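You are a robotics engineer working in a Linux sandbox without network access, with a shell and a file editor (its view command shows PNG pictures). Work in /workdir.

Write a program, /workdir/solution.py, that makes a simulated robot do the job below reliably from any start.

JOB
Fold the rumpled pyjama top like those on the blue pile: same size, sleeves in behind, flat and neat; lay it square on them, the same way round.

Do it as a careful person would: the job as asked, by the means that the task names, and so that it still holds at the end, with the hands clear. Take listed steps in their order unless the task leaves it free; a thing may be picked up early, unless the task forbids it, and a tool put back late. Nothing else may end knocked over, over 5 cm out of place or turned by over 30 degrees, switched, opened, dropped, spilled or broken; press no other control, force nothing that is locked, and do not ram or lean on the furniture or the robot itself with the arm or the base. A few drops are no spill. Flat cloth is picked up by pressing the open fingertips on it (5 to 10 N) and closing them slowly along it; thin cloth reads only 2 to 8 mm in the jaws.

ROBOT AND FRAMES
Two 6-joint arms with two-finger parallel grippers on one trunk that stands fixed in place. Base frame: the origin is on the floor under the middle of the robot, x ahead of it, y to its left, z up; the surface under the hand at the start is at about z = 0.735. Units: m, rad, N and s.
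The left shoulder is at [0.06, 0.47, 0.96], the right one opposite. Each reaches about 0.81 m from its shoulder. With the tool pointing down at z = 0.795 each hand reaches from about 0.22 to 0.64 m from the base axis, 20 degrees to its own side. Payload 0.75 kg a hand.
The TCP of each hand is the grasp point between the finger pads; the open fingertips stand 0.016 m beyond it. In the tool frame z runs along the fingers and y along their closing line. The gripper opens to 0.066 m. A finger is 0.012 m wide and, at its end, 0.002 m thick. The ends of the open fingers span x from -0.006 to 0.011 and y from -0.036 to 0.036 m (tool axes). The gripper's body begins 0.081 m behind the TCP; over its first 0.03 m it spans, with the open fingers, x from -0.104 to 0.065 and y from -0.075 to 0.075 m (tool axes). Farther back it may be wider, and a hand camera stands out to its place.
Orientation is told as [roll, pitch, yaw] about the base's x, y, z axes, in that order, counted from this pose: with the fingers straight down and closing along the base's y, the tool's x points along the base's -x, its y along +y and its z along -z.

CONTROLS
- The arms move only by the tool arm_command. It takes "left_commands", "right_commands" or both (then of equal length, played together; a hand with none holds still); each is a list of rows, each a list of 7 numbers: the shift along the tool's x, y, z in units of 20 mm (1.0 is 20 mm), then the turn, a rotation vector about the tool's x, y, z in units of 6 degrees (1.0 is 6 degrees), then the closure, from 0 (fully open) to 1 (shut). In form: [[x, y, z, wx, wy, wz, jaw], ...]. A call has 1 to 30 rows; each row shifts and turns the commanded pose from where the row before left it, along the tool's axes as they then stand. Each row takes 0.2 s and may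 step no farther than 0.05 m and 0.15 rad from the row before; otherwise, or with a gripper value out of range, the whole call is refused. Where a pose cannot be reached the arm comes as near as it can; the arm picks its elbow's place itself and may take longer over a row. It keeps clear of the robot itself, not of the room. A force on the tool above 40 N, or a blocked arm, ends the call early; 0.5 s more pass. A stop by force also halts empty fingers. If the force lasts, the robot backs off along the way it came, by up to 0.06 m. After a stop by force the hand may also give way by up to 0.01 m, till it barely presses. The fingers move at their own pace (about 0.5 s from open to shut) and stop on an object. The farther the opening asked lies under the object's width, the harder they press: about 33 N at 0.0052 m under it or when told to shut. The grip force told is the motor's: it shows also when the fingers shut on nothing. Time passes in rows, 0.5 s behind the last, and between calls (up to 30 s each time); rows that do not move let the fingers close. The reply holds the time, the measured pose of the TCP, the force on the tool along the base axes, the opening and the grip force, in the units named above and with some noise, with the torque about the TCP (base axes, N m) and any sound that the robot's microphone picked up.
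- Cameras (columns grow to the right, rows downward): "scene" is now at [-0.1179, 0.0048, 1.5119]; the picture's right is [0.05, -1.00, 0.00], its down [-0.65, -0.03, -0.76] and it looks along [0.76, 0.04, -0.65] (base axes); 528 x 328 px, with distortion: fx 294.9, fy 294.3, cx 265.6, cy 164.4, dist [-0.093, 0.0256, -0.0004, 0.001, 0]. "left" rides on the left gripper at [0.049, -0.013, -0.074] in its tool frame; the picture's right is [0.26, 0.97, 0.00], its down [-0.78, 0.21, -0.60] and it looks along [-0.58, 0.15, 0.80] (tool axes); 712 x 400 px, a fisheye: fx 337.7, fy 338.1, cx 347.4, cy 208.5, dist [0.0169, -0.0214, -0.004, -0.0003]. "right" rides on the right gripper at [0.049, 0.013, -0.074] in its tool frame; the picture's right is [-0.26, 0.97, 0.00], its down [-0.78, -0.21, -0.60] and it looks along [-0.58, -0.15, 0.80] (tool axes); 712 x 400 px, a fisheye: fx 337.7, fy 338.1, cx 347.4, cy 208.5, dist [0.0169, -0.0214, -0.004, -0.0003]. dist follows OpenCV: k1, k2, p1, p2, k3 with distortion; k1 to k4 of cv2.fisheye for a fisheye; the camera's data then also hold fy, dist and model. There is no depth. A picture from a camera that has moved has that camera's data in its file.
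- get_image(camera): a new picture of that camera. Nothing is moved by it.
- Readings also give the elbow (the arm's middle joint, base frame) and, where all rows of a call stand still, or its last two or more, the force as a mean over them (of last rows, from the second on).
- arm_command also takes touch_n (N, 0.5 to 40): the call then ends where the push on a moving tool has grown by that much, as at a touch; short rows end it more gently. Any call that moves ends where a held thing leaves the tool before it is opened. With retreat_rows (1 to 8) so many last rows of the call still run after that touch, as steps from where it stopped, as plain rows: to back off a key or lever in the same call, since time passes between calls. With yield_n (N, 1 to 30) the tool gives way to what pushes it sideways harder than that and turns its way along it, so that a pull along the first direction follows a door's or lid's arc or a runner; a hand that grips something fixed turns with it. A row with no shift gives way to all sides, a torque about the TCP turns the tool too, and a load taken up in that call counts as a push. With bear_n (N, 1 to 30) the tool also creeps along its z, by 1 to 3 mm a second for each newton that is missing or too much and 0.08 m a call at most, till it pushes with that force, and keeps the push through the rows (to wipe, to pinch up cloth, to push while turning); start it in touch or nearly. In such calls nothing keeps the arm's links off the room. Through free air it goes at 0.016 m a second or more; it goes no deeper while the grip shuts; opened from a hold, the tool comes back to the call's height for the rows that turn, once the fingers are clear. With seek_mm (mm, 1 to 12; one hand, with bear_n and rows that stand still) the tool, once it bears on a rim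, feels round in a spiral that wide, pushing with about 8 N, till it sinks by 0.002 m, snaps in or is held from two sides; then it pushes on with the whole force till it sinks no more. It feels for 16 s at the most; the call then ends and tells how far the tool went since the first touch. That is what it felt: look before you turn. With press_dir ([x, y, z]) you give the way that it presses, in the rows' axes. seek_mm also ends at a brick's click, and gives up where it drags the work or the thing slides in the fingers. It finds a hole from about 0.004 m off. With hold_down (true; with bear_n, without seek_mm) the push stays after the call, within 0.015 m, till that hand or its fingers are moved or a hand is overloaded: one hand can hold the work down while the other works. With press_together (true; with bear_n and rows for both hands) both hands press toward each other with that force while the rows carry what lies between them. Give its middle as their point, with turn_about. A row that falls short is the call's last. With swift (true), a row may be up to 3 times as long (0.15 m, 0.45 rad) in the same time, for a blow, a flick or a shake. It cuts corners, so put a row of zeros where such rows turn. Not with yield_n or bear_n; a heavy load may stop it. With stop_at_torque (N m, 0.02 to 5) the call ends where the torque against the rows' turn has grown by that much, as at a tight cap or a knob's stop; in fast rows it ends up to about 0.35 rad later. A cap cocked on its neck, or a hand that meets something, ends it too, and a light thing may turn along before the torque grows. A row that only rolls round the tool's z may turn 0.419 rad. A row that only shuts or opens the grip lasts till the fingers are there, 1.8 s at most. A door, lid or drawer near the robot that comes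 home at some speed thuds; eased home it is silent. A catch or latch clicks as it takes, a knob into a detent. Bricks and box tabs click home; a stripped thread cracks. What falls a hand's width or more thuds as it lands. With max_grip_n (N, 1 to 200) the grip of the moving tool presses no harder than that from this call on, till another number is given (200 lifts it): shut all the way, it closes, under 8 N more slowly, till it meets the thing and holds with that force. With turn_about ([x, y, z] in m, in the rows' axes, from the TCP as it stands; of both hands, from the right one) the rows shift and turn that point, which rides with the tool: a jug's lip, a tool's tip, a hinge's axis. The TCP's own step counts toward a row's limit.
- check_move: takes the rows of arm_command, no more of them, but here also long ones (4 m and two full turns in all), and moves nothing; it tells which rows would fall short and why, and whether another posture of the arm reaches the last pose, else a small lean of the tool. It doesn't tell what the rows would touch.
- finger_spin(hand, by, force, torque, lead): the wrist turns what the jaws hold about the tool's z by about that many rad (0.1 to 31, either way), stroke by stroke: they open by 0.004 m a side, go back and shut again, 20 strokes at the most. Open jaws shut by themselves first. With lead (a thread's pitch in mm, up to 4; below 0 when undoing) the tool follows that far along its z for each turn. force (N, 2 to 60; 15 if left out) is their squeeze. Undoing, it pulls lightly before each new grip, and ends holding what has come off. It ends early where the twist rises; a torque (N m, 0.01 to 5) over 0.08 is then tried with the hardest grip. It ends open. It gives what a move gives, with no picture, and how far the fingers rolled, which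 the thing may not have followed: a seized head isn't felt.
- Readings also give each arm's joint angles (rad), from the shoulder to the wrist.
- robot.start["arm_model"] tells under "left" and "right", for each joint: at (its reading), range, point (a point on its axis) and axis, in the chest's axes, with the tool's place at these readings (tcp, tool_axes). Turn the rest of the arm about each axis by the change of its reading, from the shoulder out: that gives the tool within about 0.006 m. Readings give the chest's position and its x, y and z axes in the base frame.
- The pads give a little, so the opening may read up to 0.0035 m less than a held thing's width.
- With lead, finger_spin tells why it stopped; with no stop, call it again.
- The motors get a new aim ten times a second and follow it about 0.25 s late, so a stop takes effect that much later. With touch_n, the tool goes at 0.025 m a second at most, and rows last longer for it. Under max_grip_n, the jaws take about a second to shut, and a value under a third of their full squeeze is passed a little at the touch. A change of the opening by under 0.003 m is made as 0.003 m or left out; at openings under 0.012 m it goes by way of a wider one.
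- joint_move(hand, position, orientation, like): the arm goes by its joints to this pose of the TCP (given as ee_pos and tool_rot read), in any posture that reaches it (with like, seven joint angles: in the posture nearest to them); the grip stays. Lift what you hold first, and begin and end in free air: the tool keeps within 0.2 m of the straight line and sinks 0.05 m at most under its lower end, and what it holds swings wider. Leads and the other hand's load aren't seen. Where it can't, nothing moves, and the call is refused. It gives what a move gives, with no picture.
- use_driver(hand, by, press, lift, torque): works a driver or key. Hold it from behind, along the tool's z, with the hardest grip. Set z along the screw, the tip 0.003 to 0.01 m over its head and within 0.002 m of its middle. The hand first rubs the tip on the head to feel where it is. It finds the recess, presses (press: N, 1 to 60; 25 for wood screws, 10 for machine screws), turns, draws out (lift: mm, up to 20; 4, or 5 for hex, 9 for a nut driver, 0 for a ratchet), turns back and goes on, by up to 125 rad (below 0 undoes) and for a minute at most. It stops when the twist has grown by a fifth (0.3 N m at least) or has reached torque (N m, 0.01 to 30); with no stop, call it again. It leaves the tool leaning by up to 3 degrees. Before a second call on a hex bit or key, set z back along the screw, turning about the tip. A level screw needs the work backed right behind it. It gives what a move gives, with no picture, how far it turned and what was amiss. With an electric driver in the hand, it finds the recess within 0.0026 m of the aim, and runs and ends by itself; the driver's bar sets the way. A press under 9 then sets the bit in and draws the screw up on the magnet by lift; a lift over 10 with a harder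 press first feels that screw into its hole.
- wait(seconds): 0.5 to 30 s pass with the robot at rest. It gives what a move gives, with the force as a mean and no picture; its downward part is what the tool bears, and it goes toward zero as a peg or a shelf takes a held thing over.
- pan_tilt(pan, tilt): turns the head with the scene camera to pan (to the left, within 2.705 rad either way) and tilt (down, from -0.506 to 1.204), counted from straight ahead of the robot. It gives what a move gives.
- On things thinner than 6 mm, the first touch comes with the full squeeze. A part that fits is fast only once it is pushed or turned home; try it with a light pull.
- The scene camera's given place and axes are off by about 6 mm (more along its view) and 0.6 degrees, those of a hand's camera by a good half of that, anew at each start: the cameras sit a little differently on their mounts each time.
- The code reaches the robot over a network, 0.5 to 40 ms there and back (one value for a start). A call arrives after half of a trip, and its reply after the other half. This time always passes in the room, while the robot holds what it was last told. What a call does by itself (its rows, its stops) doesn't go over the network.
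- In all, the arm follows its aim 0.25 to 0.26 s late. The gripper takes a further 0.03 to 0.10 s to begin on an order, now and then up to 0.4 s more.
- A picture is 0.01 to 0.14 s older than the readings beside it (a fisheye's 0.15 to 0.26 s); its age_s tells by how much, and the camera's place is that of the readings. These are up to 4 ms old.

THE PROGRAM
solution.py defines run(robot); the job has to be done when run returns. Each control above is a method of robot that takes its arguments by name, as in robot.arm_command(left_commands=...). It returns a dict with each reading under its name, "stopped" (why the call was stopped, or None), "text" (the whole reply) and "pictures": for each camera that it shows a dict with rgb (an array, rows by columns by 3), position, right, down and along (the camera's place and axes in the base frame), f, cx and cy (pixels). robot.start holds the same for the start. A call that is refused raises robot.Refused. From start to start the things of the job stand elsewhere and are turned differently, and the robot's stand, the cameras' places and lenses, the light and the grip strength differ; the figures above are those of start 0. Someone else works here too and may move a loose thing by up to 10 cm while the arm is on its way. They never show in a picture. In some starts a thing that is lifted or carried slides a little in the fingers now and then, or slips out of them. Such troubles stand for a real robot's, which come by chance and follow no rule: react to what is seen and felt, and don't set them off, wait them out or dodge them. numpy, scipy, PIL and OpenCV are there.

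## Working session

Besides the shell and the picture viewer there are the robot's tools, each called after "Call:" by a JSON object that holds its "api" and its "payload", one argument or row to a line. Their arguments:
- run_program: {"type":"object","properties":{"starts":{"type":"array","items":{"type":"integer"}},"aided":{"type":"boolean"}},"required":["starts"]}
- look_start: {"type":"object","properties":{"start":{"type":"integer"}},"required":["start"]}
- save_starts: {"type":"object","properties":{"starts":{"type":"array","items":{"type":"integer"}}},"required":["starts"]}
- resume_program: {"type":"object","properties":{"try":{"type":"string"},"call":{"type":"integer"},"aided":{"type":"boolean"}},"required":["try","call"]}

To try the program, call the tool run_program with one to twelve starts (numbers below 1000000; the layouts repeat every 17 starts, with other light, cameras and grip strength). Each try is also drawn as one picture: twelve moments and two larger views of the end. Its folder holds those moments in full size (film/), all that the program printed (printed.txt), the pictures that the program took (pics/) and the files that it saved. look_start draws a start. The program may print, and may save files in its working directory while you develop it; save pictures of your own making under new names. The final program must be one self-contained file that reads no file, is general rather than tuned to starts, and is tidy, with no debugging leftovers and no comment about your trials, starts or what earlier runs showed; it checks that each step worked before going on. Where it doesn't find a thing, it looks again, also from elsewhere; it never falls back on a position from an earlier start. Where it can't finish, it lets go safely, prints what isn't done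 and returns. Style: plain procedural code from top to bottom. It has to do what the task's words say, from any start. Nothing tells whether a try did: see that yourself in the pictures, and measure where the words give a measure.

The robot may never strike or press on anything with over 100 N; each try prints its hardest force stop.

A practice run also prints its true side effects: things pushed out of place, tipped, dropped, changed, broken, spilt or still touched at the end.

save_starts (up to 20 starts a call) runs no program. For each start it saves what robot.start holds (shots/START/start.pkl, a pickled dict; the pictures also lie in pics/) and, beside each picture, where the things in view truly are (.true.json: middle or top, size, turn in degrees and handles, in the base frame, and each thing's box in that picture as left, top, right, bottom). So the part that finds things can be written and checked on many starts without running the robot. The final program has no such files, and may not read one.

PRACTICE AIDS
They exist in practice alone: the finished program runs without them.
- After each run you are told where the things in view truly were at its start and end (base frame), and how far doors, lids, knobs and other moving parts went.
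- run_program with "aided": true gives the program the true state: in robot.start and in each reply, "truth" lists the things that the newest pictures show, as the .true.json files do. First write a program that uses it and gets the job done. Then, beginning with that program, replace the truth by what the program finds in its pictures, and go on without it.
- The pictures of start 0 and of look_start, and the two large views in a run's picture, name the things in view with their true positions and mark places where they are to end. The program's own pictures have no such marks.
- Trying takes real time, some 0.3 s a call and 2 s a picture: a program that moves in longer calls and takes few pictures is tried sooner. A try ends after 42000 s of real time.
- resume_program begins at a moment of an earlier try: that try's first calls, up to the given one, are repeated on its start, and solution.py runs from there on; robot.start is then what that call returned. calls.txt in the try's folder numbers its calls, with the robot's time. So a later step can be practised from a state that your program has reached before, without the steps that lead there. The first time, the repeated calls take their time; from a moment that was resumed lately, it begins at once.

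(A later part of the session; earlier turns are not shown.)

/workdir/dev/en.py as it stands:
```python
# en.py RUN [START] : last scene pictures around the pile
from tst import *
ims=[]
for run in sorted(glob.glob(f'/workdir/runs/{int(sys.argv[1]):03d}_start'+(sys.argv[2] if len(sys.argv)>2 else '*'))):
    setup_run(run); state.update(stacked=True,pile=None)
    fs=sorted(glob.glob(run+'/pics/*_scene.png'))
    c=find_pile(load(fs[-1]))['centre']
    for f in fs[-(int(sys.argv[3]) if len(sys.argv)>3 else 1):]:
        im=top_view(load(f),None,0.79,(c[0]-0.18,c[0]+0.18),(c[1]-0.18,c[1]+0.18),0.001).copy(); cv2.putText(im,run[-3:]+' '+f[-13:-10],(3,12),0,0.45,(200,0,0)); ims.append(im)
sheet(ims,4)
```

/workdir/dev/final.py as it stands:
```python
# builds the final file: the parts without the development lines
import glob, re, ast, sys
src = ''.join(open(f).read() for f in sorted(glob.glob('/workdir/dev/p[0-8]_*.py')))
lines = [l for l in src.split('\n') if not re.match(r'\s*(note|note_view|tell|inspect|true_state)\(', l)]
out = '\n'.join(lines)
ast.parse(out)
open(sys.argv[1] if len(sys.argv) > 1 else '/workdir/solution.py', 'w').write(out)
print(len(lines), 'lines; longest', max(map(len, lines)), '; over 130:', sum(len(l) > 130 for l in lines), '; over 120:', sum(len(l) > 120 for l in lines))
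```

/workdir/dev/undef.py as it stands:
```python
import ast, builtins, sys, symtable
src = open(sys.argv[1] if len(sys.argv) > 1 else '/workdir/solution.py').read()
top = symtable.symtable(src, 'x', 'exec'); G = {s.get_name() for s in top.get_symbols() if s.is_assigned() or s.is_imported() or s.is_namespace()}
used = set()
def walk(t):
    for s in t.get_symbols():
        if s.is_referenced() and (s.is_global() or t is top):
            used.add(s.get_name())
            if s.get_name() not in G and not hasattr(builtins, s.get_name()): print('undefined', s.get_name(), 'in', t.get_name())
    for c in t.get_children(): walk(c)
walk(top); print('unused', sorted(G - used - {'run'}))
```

Call:
{"api": "run_program", "payload": {
  "starts": [220,221,222,223,224,225,226,227,229,230]
}}

```text
start 220: the program ran to its end; ended at 283 s after 183 calls; force stops 0; side effects: none; picture: runs/071_start220/film.png
truly, at the start (base frame, m): rumpled pyjama top middle [0.453, 0.066, 0.757], its own corners (two of the hem, then the upper outer ends) [[0.397, 0.063, 0.738], [0.459, 0.07, 0.737], [0.46, -0.004, 0.736], [0.454, 0.189, 0.737]], the middle of its top edge [0.508, 0.082, 0.737], 22% lying open; folded pyjama top middle [0.537, 0.362, 0.766], turned -104.0 degrees; folded pyjama top middle [0.546, 0.362, 0.745], turned -106.0 degrees; slatted drainer middle [0.32, -0.355, 0.744], turned 0.0 degrees
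truly, at the end (base frame, m): rumpled pyjama top middle [0.528, 0.369, 0.79], its own corners (two of the hem, then the upper outer ends) [[0.621, 0.366, 0.792], [0.593, 0.313, 0.785], [0.537, 0.399, 0.784], [0.54, 0.313, 0.798]], the middle of its top edge [0.617, 0.332, 0.781], 25% lying open; pink soap middle [0.32, -0.47, 0.747], turned 0.0 degrees; soap dish middle [0.32, -0.595, 0.75], turned 0.0 degrees; slatted drainer middle [0.32, -0.355, 0.744], turned 0.0 degrees; soap lid middle [0.32, -0.72, 0.759], turned 0.0 degrees; folded pyjama top middle [0.529, 0.36, 0.766], turned -108.0 degrees; folded pyjama top middle [0.538, 0.362, 0.745], turned -110.0 degrees

start 221: the program ran to its end; ended at 249 s after 148 calls; force stops 0; side effects: none; picture: runs/071_start221/film.png
truly, at the start (base frame, m): rumpled pyjama top middle [0.494, 0.036, 0.757], its own corners (two of the hem, then the upper outer ends) [[0.439, 0.031, 0.738], [0.5, 0.04, 0.737], [0.504, -0.034, 0.736], [0.492, 0.159, 0.737]], the middle of its top edge [0.549, 0.053, 0.737], 22% lying open; folded pyjama top middle [0.391, 0.321, 0.766], turned -93.0 degrees; folded pyjama top middle [0.401, 0.321, 0.745], turned -95.0 degrees; slatted drainer middle [0.32, -0.355, 0.744], turned 0.0 degrees; pink soap middle [0.32, -0.47, 0.747], turned 0.0 degrees
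truly, at the end (base frame, m): rumpled pyjama top middle [0.373, 0.32, 0.789], its own corners (two of the hem, then the upper outer ends) [[0.46, 0.358, 0.785], [0.464, 0.282, 0.788], [0.385, 0.381, 0.787], [0.405, 0.273, 0.791]], the middle of its top edge [0.478, 0.298, 0.778], 27% lying open; pink soap middle [0.32, -0.47, 0.747], turned 0.0 degrees; soap dish middle [0.32, -0.595, 0.75], turned 0.0 degrees; slatted drainer middle [0.32, -0.355, 0.744], turned 0.0 degrees; folded pyjama top middle [0.386, 0.322, 0.766], turned -98.0 degrees; soap lid middle [0.32, -0.72, 0.759], turned 0.0 degrees; folded pyjama top middle [0.396, 0.318, 0.745], turned -100.0 degrees

start 222: the program ran to its end; ended at 245 s after 141 calls; force stops 0; side effects: none; picture: runs/071_start222/film.png
truly, at the start (base frame, m): rumpled pyjama top middle [0.464, 0.088, 0.757], its own corners (two of the hem, then the upper outer ends) [[0.418, 0.057, 0.738], [0.467, 0.095, 0.737], [0.507, 0.032, 0.736], [0.402, 0.195, 0.737]], the middle of its top edge [0.504, 0.13, 0.737], 22% lying open; slatted drainer middle [0.32, -0.355, 0.744], turned 0.0 degrees; folded pyjama top middle [0.54, 0.405, 0.766], turned -94.0 degrees; folded pyjama top middle [0.55, 0.404, 0.745], turned -97.0 degrees; pink soap middle [0.32, -0.47, 0.747], turned 0.0 degrees
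truly, at the end (base frame, m): rumpled pyjama top middle [0.528, 0.408, 0.79], its own corners (two of the hem, then the upper outer ends) [[0.626, 0.434, 0.785], [0.613, 0.364, 0.787], [0.559, 0.436, 0.781], [0.55, 0.34, 0.794]], the middle of its top edge [0.634, 0.382, 0.782], 26% lying open; pink soap middle [0.32, -0.47, 0.747], turned 0.0 degrees; soap dish middle [0.32, -0.595, 0.75], turned 0.0 degrees; slatted drainer middle [0.32, -0.355, 0.744], turned 0.0 degrees; soap lid middle [0.32, -0.72, 0.759], turned 0.0 degrees; folded pyjama top middle [0.537, 0.404, 0.766], turned -99.0 degrees; folded pyjama top middle [0.547, 0.402, 0.745], turned -102.0 degrees

start 223: the program ran to its end; ended at 246 s after 148 calls; force stops 0; side effects: none; picture: runs/071_start223/film.png
truly, at the start (base frame, m): rumpled pyjama top middle [0.485, 0.059, 0.757], its own corners (two of the hem, then the upper outer ends) [[0.438, 0.03, 0.738], [0.488, 0.066, 0.737], [0.525, 0.002, 0.736], [0.427, 0.168, 0.737]], the middle of its top edge [0.526, 0.1, 0.737], 22% lying open; slatted drainer middle [0.32, -0.355, 0.744], turned 0.0 degrees; pink soap middle [0.32, -0.47, 0.747], turned 0.0 degrees; folded pyjama top middle [0.451, 0.435, 0.766], turned -120.0 degrees; folded pyjama top middle [0.459, 0.438, 0.745], turned -123.0 degrees
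truly, at the end (base frame, m): rumpled pyjama top middle [0.419, 0.437, 0.789], its own corners (two of the hem, then the upper outer ends) [[0.52, 0.423, 0.786], [0.481, 0.361, 0.787], [0.442, 0.464, 0.783], [0.414, 0.373, 0.792]], the middle of its top edge [0.521, 0.393, 0.781], 27% lying open; pink soap middle [0.32, -0.47, 0.747], turned 0.0 degrees; soap dish middle [0.32, -0.595, 0.75], turned 0.0 degrees; slatted drainer middle [0.32, -0.355, 0.744], turned 0.0 degrees; folded pyjama top middle [0.429, 0.422, 0.766], turned -120.0 degrees; folded pyjama top middle [0.438, 0.425, 0.745], turned -122.0 degrees; soap lid middle [0.32, -0.72, 0.759], turned 0.0 degrees

start 224: the program ran to its end; ended at 363 s after 213 calls; force stops 0; side effects: none; picture: runs/071_start224/film.png
truly, at the start (base frame, m): rumpled pyjama top middle [0.435, 0.043, 0.757], its own corners (two of the hem, then the upper outer ends) [[0.379, 0.04, 0.738], [0.441, 0.047, 0.737], [0.442, -0.027, 0.736], [0.436, 0.166, 0.737]], the middle of its top edge [0.49, 0.059, 0.737], 22% lying open; slatted drainer middle [0.32, -0.355, 0.744], turned 0.0 degrees; folded pyjama top middle [0.432, 0.344, 0.766], turned -86.0 degrees; folded pyjama top middle [0.444, 0.35, 0.745], turned -89.0 degrees
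truly, at the end (base frame, m): rumpled pyjama top middle [0.418, 0.345, 0.789], its own corners (two of the hem, then the upper outer ends) [[0.513, 0.395, 0.784], [0.515, 0.324, 0.786], [0.42, 0.404, 0.786], [0.435, 0.287, 0.798]], the middle of its top edge [0.525, 0.35, 0.779], 25% lying open; pink soap middle [0.32, -0.47, 0.747], turned 0.0 degrees; soap dish middle [0.32, -0.595, 0.75], turned 0.0 degrees; slatted drainer middle [0.32, -0.355, 0.744], turned 0.0 degrees; folded pyjama top middle [0.429, 0.347, 0.766], turned -79.0 degrees; soap lid middle [0.32, -0.72, 0.759], turned 0.0 degrees; folded pyjama top middle [0.44, 0.36, 0.745], turned -82.0 degrees

start 225: the program ran to its end; ended at 1431 s after 896 calls; force stops 0; side effects: none; picture: runs/071_start225/film.png
truly, at the start (base frame, m): rumpled pyjama top middle [0.501, 0.026, 0.757], its own corners (two of the hem, then the upper outer ends) [[0.445, 0.025, 0.738], [0.507, 0.03, 0.737], [0.506, -0.044, 0.736], [0.506, 0.149, 0.737]], the middle of its top edge [0.557, 0.04, 0.737], 22% lying open; folded pyjama top middle [0.461, 0.38, 0.766], turned -104.0 degrees; folded pyjama top middle [0.471, 0.38, 0.745], turned -107.0 degrees; slatted drainer middle [0.37, -0.305, 0.744], turned 0.0 degrees; pink soap middle [0.37, -0.42, 0.747], turned 0.0 degrees
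truly, at the end (base frame, m): rumpled pyjama top middle [0.441, 0.381, 0.789], its own corners (two of the hem, then the upper outer ends) [[0.553, 0.398, 0.792], [0.522, 0.317, 0.789], [0.486, 0.397, 0.781], [0.42, 0.325, 0.799]], the middle of its top edge [0.516, 0.332, 0.786], 28% lying open; soap dish middle [0.37, -0.545, 0.75], turned 0.0 degrees; pink soap middle [0.37, -0.42, 0.747], turned 0.0 degrees; soap lid middle [0.37, -0.67, 0.759], turned 0.0 degrees; slatted drainer middle [0.37, -0.305, 0.744], turned 0.0 degrees; folded pyjama top middle [0.455, 0.381, 0.766], turned -106.0 degrees; folded pyjama top middle [0.465, 0.382, 0.745], turned -108.0 degrees
Not done: the top does not lie neatly folded on the pile.

start 226: the program ran to its end; ended at 828 s after 470 calls; force stops 3, the hardest at 40 N; side effects: none; picture: runs/071_start226/film.png
truly, at the start (base frame, m): rumpled pyjama top middle [0.477, 0.055, 0.757], its own corners (two of the hem, then the upper outer ends) [[0.44, 0.014, 0.738], [0.478, 0.062, 0.737], [0.531, 0.012, 0.736], [0.39, 0.143, 0.737]], the middle of its top edge [0.505, 0.106, 0.737], 22% lying open; folded pyjama top middle [0.475, 0.272, 0.766], turned -67.0 degrees; folded pyjama top middle [0.482, 0.28, 0.745], turned -70.0 degrees; slatted drainer middle [0.32, -0.355, 0.744], turned 0.0 degrees
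truly, at the end (base frame, m): rumpled pyjama top middle [0.465, 0.263, 0.788], its own corners (two of the hem, then the upper outer ends) [[0.536, 0.34, 0.784], [0.574, 0.271, 0.789], [0.481, 0.31, 0.781], [0.482, 0.234, 0.792]], the middle of its top edge [0.558, 0.297, 0.79], 27% lying open; pink soap middle [0.32, -0.47, 0.747], turned 0.0 degrees; soap dish middle [0.32, -0.595, 0.75], turned 0.0 degrees; slatted drainer middle [0.32, -0.355, 0.744], turned 0.0 degrees; soap lid middle [0.32, -0.72, 0.759], turned 0.0 degrees; folded pyjama top middle [0.467, 0.27, 0.766], turned -64.0 degrees; folded pyjama top middle [0.472, 0.275, 0.745], turned -66.0 degrees

start 227: the program ran to its end; ended at 251 s after 149 calls; force stops 0; side effects: none; picture: runs/071_start227/film.png
truly, at the start (base frame, m): rumpled pyjama top middle [0.449, 0.0, 0.757], its own corners (two of the hem, then the upper outer ends) [[0.399, -0.024, 0.738], [0.453, 0.006, 0.737], [0.483, -0.062, 0.736], [0.403, 0.114, 0.737]], the middle of its top edge [0.494, 0.036, 0.737], 22% lying open; slatted drainer middle [0.32, -0.355, 0.744], turned 0.0 degrees; folded pyjama top middle [0.535, 0.391, 0.766], turned -96.0 degrees; folded pyjama top middle [0.545, 0.388, 0.745], turned -99.0 degrees; pink soap middle [0.32, -0.47, 0.747], turned 0.0 degrees
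truly, at the end (base frame, m): rumpled pyjama top middle [0.511, 0.386, 0.79], its own corners (two of the hem, then the upper outer ends) [[0.595, 0.413, 0.787], [0.583, 0.353, 0.783], [0.519, 0.443, 0.783], [0.52, 0.353, 0.789]], the middle of its top edge [0.618, 0.356, 0.778], 26% lying open; pink soap middle [0.32, -0.47, 0.747], turned 0.0 degrees; soap dish middle [0.32, -0.595, 0.75], turned 0.0 degrees; slatted drainer middle [0.32, -0.355, 0.744], turned 0.0 degrees; soap lid middle [0.32, -0.72, 0.759], turned 0.0 degrees; folded pyjama top middle [0.523, 0.383, 0.766], turned -97.0 degrees; folded pyjama top middle [0.533, 0.38, 0.745], turned -100.0 degrees

start 229: the program ran to its end; ended at 391 s after 223 calls; force stops 0; side effects: none; picture: runs/071_start229/film.png
truly, at the start (base frame, m): rumpled pyjama top middle [0.477, 0.047, 0.757], its own corners (two of the hem, then the upper outer ends) [[0.439, 0.007, 0.738], [0.479, 0.054, 0.737], [0.531, 0.002, 0.736], [0.394, 0.137, 0.736]], the middle of its top edge [0.507, 0.097, 0.737], 22% lying open; slatted drainer middle [0.32, -0.355, 0.744], turned 0.0 degrees; folded pyjama top middle [0.456, 0.407, 0.766], turned -90.0 degrees; folded pyjama top middle [0.466, 0.41, 0.745], turned -92.0 degrees; pink soap middle [0.32, -0.47, 0.747], turned 0.0 degrees
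truly, at the end (base frame, m): rumpled pyjama top middle [0.449, 0.416, 0.791], its own corners (two of the hem, then the upper outer ends) [[0.54, 0.443, 0.783], [0.508, 0.368, 0.795], [0.453, 0.451, 0.781], [0.464, 0.363, 0.806]], the middle of its top edge [0.561, 0.409, 0.778], 25% lying open; pink soap middle [0.32, -0.47, 0.747], turned 0.0 degrees; soap dish middle [0.32, -0.595, 0.75], turned 0.0 degrees; slatted drainer middle [0.32, -0.355, 0.744], turned 0.0 degrees; folded pyjama top middle [0.453, 0.402, 0.766], turned -90.0 degrees; soap lid middle [0.32, -0.72, 0.759], turned 0.0 degrees; folded pyjama top middle [0.463, 0.405, 0.745], turned -93.0 degrees

start 230: the program ran to its end; ended at 251 s after 147 calls; force stops 0; side effects: none; picture: runs/071_start230/film.png
truly, at the start (base frame, m): rumpled pyjama top middle [0.492, -0.029, 0.757], its own corners (two of the hem, then the upper outer ends) [[0.437, -0.039, 0.738], [0.498, -0.025, 0.737], [0.509, -0.098, 0.736], [0.478, 0.093, 0.737]], the middle of its top edge [0.545, -0.007, 0.737], 22% lying open; slatted drainer middle [0.32, -0.355, 0.744], turned 0.0 degrees
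truly, at the end (base frame, m): rumpled pyjama top middle [0.502, 0.439, 0.789], its own corners (two of the hem, then the upper outer ends) [[0.597, 0.444, 0.785], [0.582, 0.38, 0.786], [0.517, 0.473, 0.782], [0.51, 0.381, 0.79]], the middle of its top edge [0.602, 0.398, 0.781], 26% lying open; pink soap middle [0.32, -0.47, 0.747], turned 0.0 degrees; soap dish middle [0.32, -0.595, 0.75], turned 0.0 degrees; slatted drainer middle [0.32, -0.355, 0.744], turned 0.0 degrees; soap lid middle [0.32, -0.72, 0.759], turned 0.0 degrees; folded pyjama top middle [0.508, 0.432, 0.766], turned -105.0 degrees; folded pyjama top middle [0.517, 0.433, 0.745], turned -108.0 degrees
```

```bash
cd /workdir/dev; cat > truth71.py <<'EOF'
import numpy as np
T={220:([.528,.369],[.621,.366],[.593,.313],[.617,.332],[.529,.36],-108,[.537,.362]),
221:([.373,.32],[.46,.358],[.464,.282],[.478,.298],[.386,.322],-98,[.391,.321]),
222:([.528,.408],[.626,.434],[.613,.364],[.634,.382],[.537,.404],-99,[.54,.405]),
223:([.419,.437],[.52,.423],[.481,.361],[.521,.393],[.429,.422],-120,[.451,.435]),
224:([.418,.345],[.513,.395],[.515,.324],[.525,.35],[.429,.347],-79,[.432,.344]),
225:([.441,.381],[.553,.398],[.522,.317],[.516,.332],[.455,.381],-106,[.461,.38]),
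226:([.465,.263],[.536,.34],[.574,.271],[.558,.297],[.467,.27],-64,[.475,.272]),
227:([.511,.386],[.595,.413],[.583,.353],[.618,.356],[.523,.383],-97,[.535,.391]),
229:([.449,.416],[.54,.443],[.508,.368],[.561,.409],[.453,.402],-90,[.456,.407]),
230:([.502,.439],[.597,.444],[.582,.38],[.602,.398],[.508,.432],-105,[.516,.431])}
for s,(c,h0,h1,n,p,y,p0) in T.items():
    a=np.radians(y+90); A=np.array([[np.cos(a),np.sin(a)],[-np.sin(a),np.cos(a)]])
    print(s,*[np.round(A@(np.array(q)-p)*1000).astype(int) for q in (c,n,h0,h1)],'pile moved',round(np.linalg.norm(np.subtract(p,p0))*1000))
EOF
python3 truth71.py; python3 en.py 71; cp /workdir/pics/a.png /workdir/pics/b.png; timeout 200 python3 lays.py 71
```

```text
220 [-4  8] [92  1] [86 34] [ 75 -25] pile moved 8
221 [-13  -4] [ 94 -11] [68 46] [ 83 -29] pile moved 5
222 [-10   3] [99 -7] [83 44] [ 81 -28] pile moved 3
223 [-16   8] [94 21] [78 46] [ 76 -27] pile moved 26
224 [-11   0] [ 95 -15] [92 31] [ 80 -39] pile moved 4
225 [-13  -4] [ 72 -30] [90 43] [ 82 -43] pile moved 6
226 [-5 -5] [ 94 -16] [93 33] [ 97 -46] pile moved 8
227 [-12   2] [ 98 -15] [68 39] [ 63 -22] pile moved 14
229 [-4 14] [108   7] [87 41] [ 55 -34] pile moved 6
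230 [-8  5] [100  -9] [83 35] [ 85 -31] pile moved 8
(1083, 1444, 3)
220 194 2 print [ 3. 16.] collar [12. -1.] 0.73 crease 0 over [ 7.  8. -2. -1.] [20. 14.  0. -1.]
221 163 3 print [  1. -11.] collar [10. -5.] 0.83 crease 0 over [ 7. -2. -2.  6.] [22. -2. -1. 10.]
222 154 2 print [ 1. 18.] collar [3. 6.] 0.77 crease 0 over [ 9.  7. -2. -1.] [17.  9.  0.  0.]
223 161 3 print [-7. 15.] collar [-2. 20.] 0.73 crease 0 over [ 3.  5. -4.  3.] [11.  8. -3.  4.]
224 231 3 print [4. 6.] collar [ 5. -8.] 0.96 crease 0 over [ 7. -1. -3.  1.] [16.  6. -1.  2.]
225 437 3 print [  7. -11.] collar [23.  5.] 0.69 crease 0 over [15. -3. -0.  6.] [31. -2.  0. 18.]
225 916 3 print [ -7. -14.] collar [-12. -24.] 0.73 crease 32 over [ 2.  8. -1. 10.] [10. 11.  1. 22.]
226 194 2 print [6. 8.] collar [16.  3.] 0.51 crease 0 over [19.  6. -1. -0.] [32.  8.  0.  2.]
226 487 3 print [-3. -1.] collar [ 0. -2.] 0.64 crease 0 over [14.  2.  0.  9.] [24.  4.  0. 16.]
227 162 3 print [-2. -8.] collar [ 5. -8.] 0.84 crease 0 over [ 8.  2. -1.  4.] [21.  7.  1.  8.]
229 242 3 print [ 2. 24.] collar [ 8. 10.] 0.61 crease 0 over [15.  6. -1. -2.] [29. 14.  0. -1.]
230 160 3 print [-0. 14.] collar [-2. -3.] 0.7 crease 0 over [10.  7. -2. -1.] [22. 12. -0.  0.]
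(960, 1600, 3)
```

View /workdir/pics/b.png

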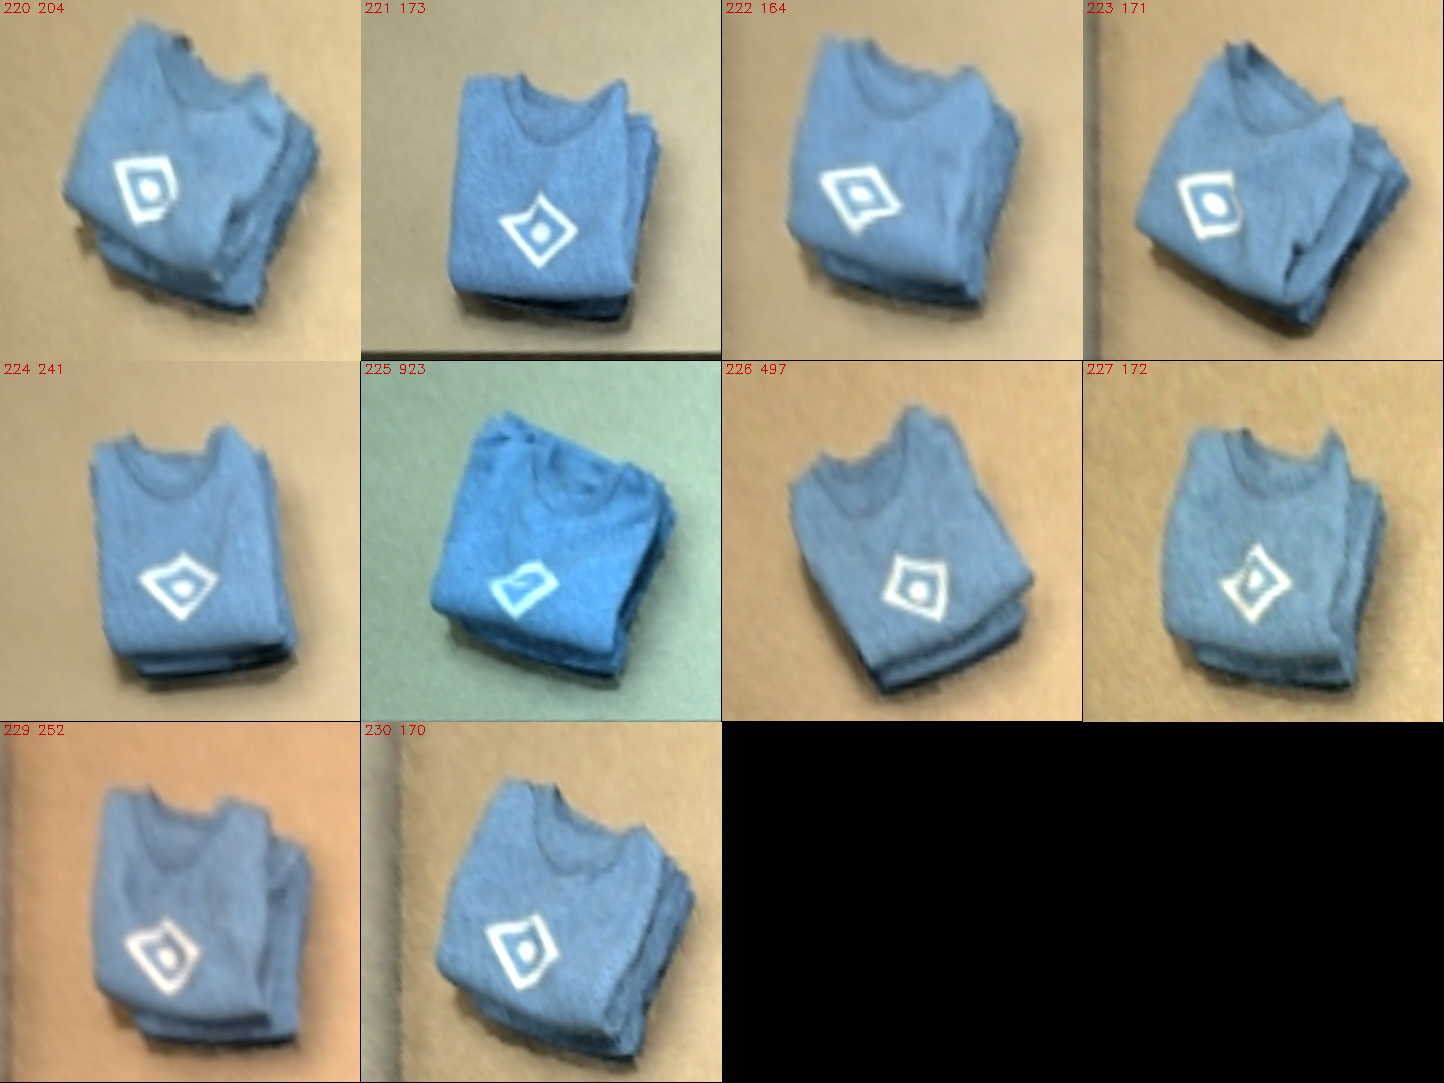

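View /workdir/pics/a.png

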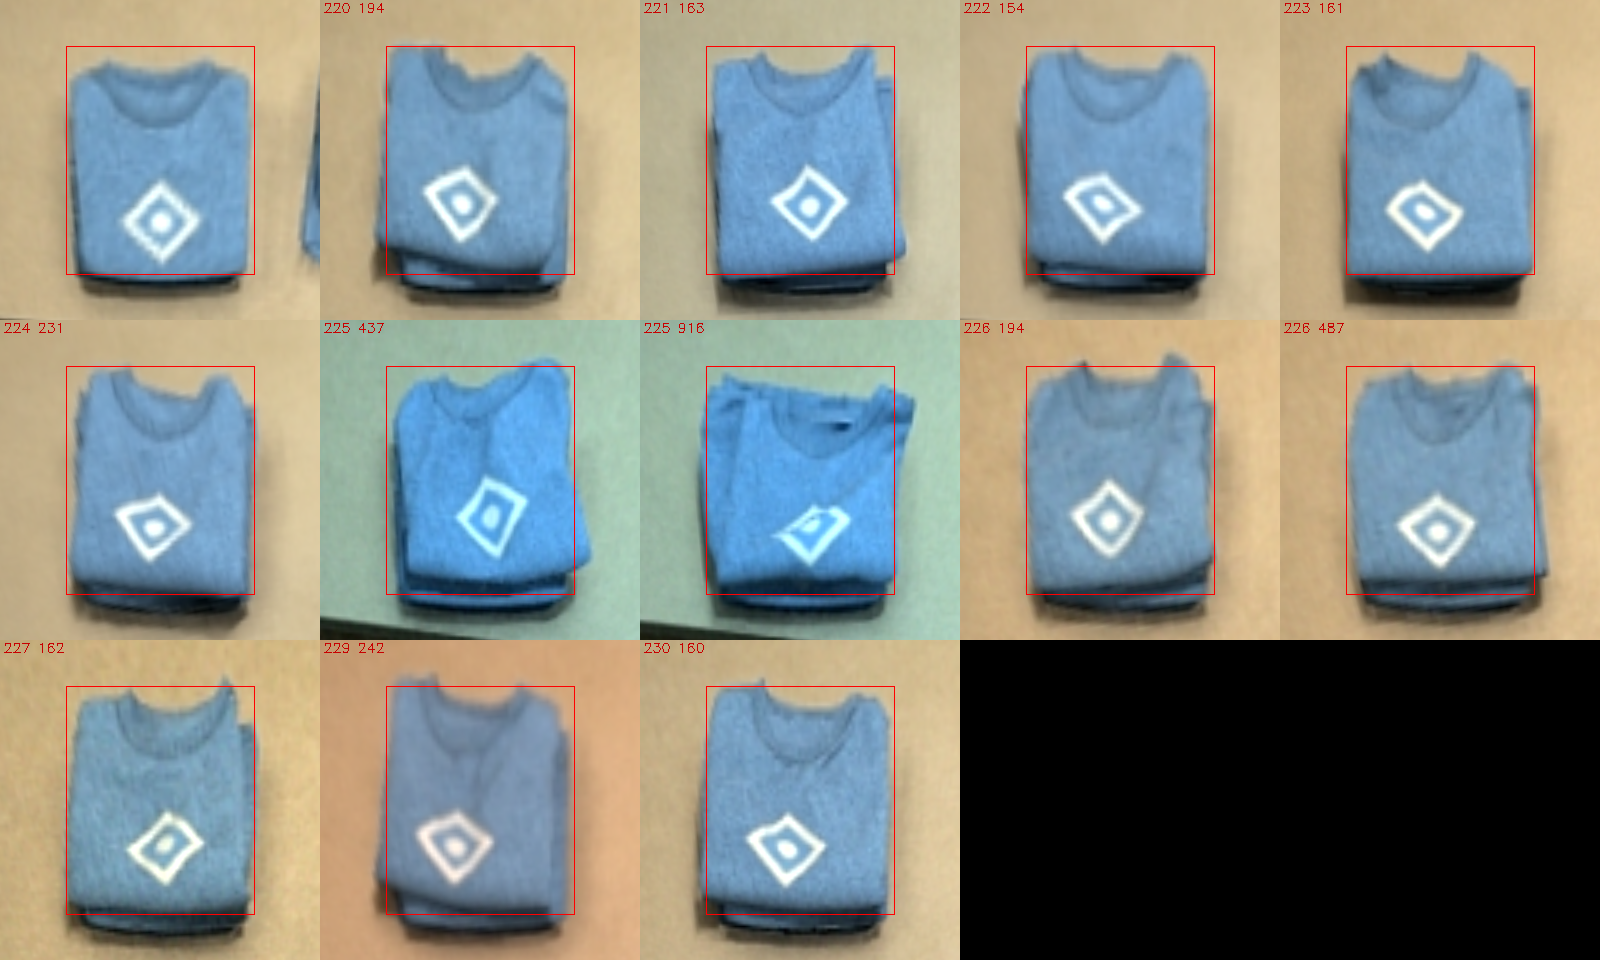

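View /workdir/runs/071_start225/film.png

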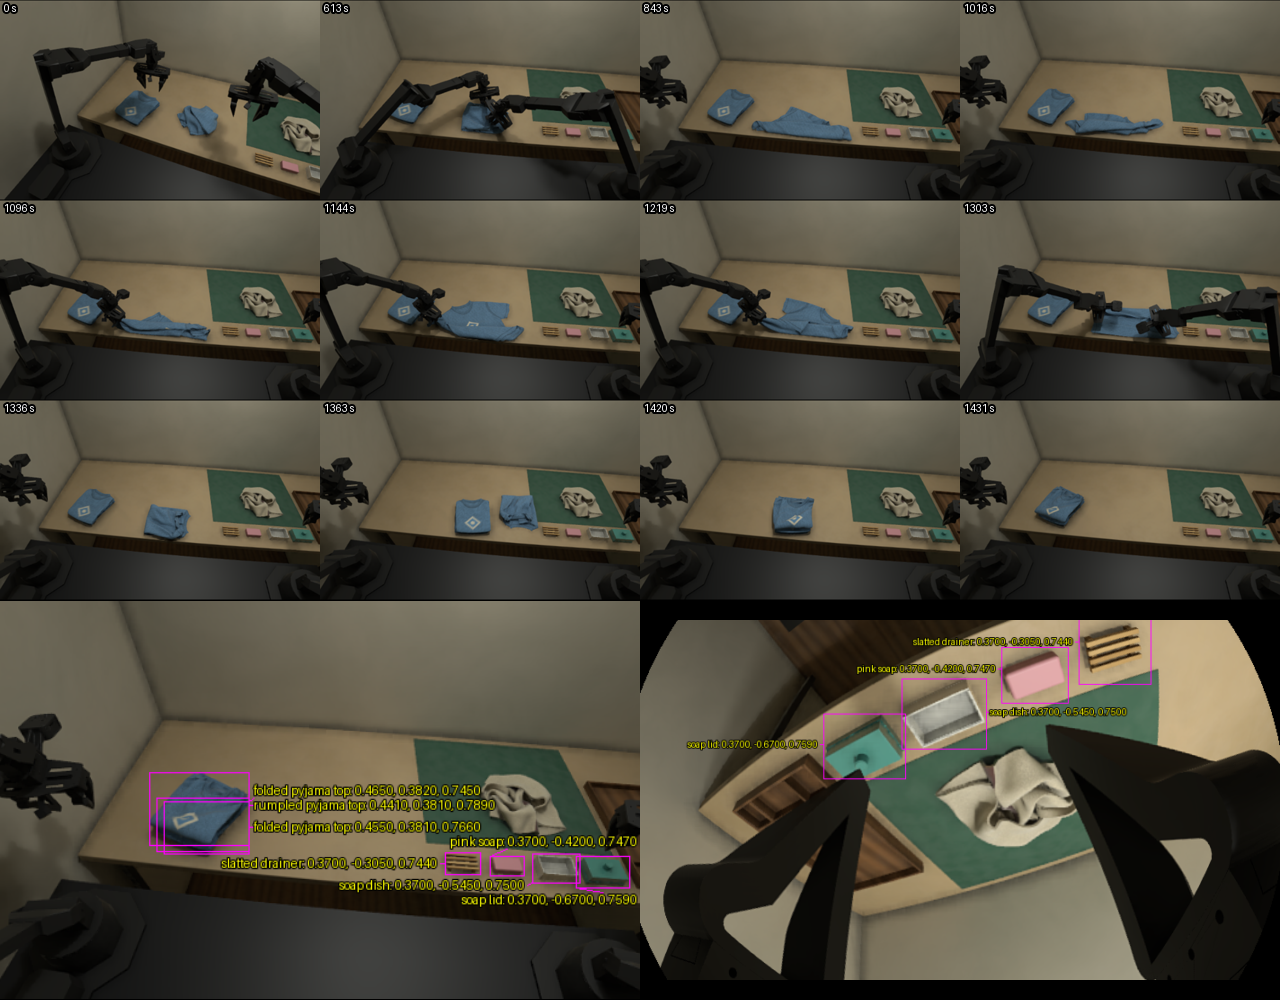

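View /workdir/runs/071_start226/film.png

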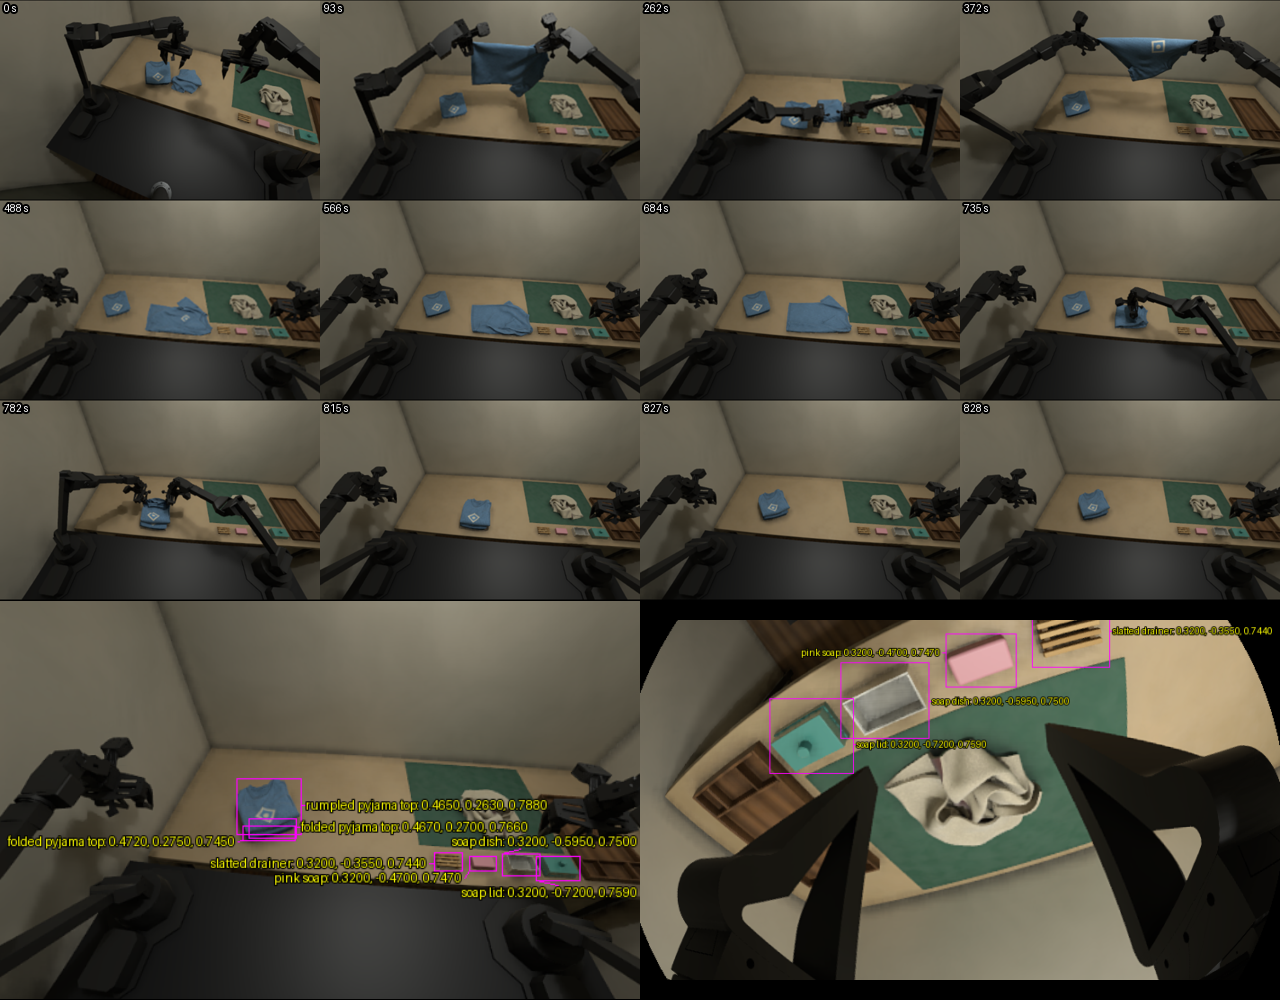

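```bash
cd /workdir; cmp solution.py dev/old/v24/final.py.txt && echo "same as tested"; python3 dev/undef.py; grep -nE "open\(|pickle|truth|note\(|print\(|^import|^from" solution.py; grep -niE "#.*\b(trial|start [0-9]|run [0-9]|debug|todo)" solution.py
```

```text
same as tested
unused []
2:import cv2
3:import numpy as np
4:from scipy import ndimage, optimize
5:from scipy.spatial.transform import Rotation
1620:            print("A step was broken off:", error)
1634:        print("Not done: the top does not lie neatly folded on the pile.")
1636:        print("Not done: the pile is not seen back in its place.")
```

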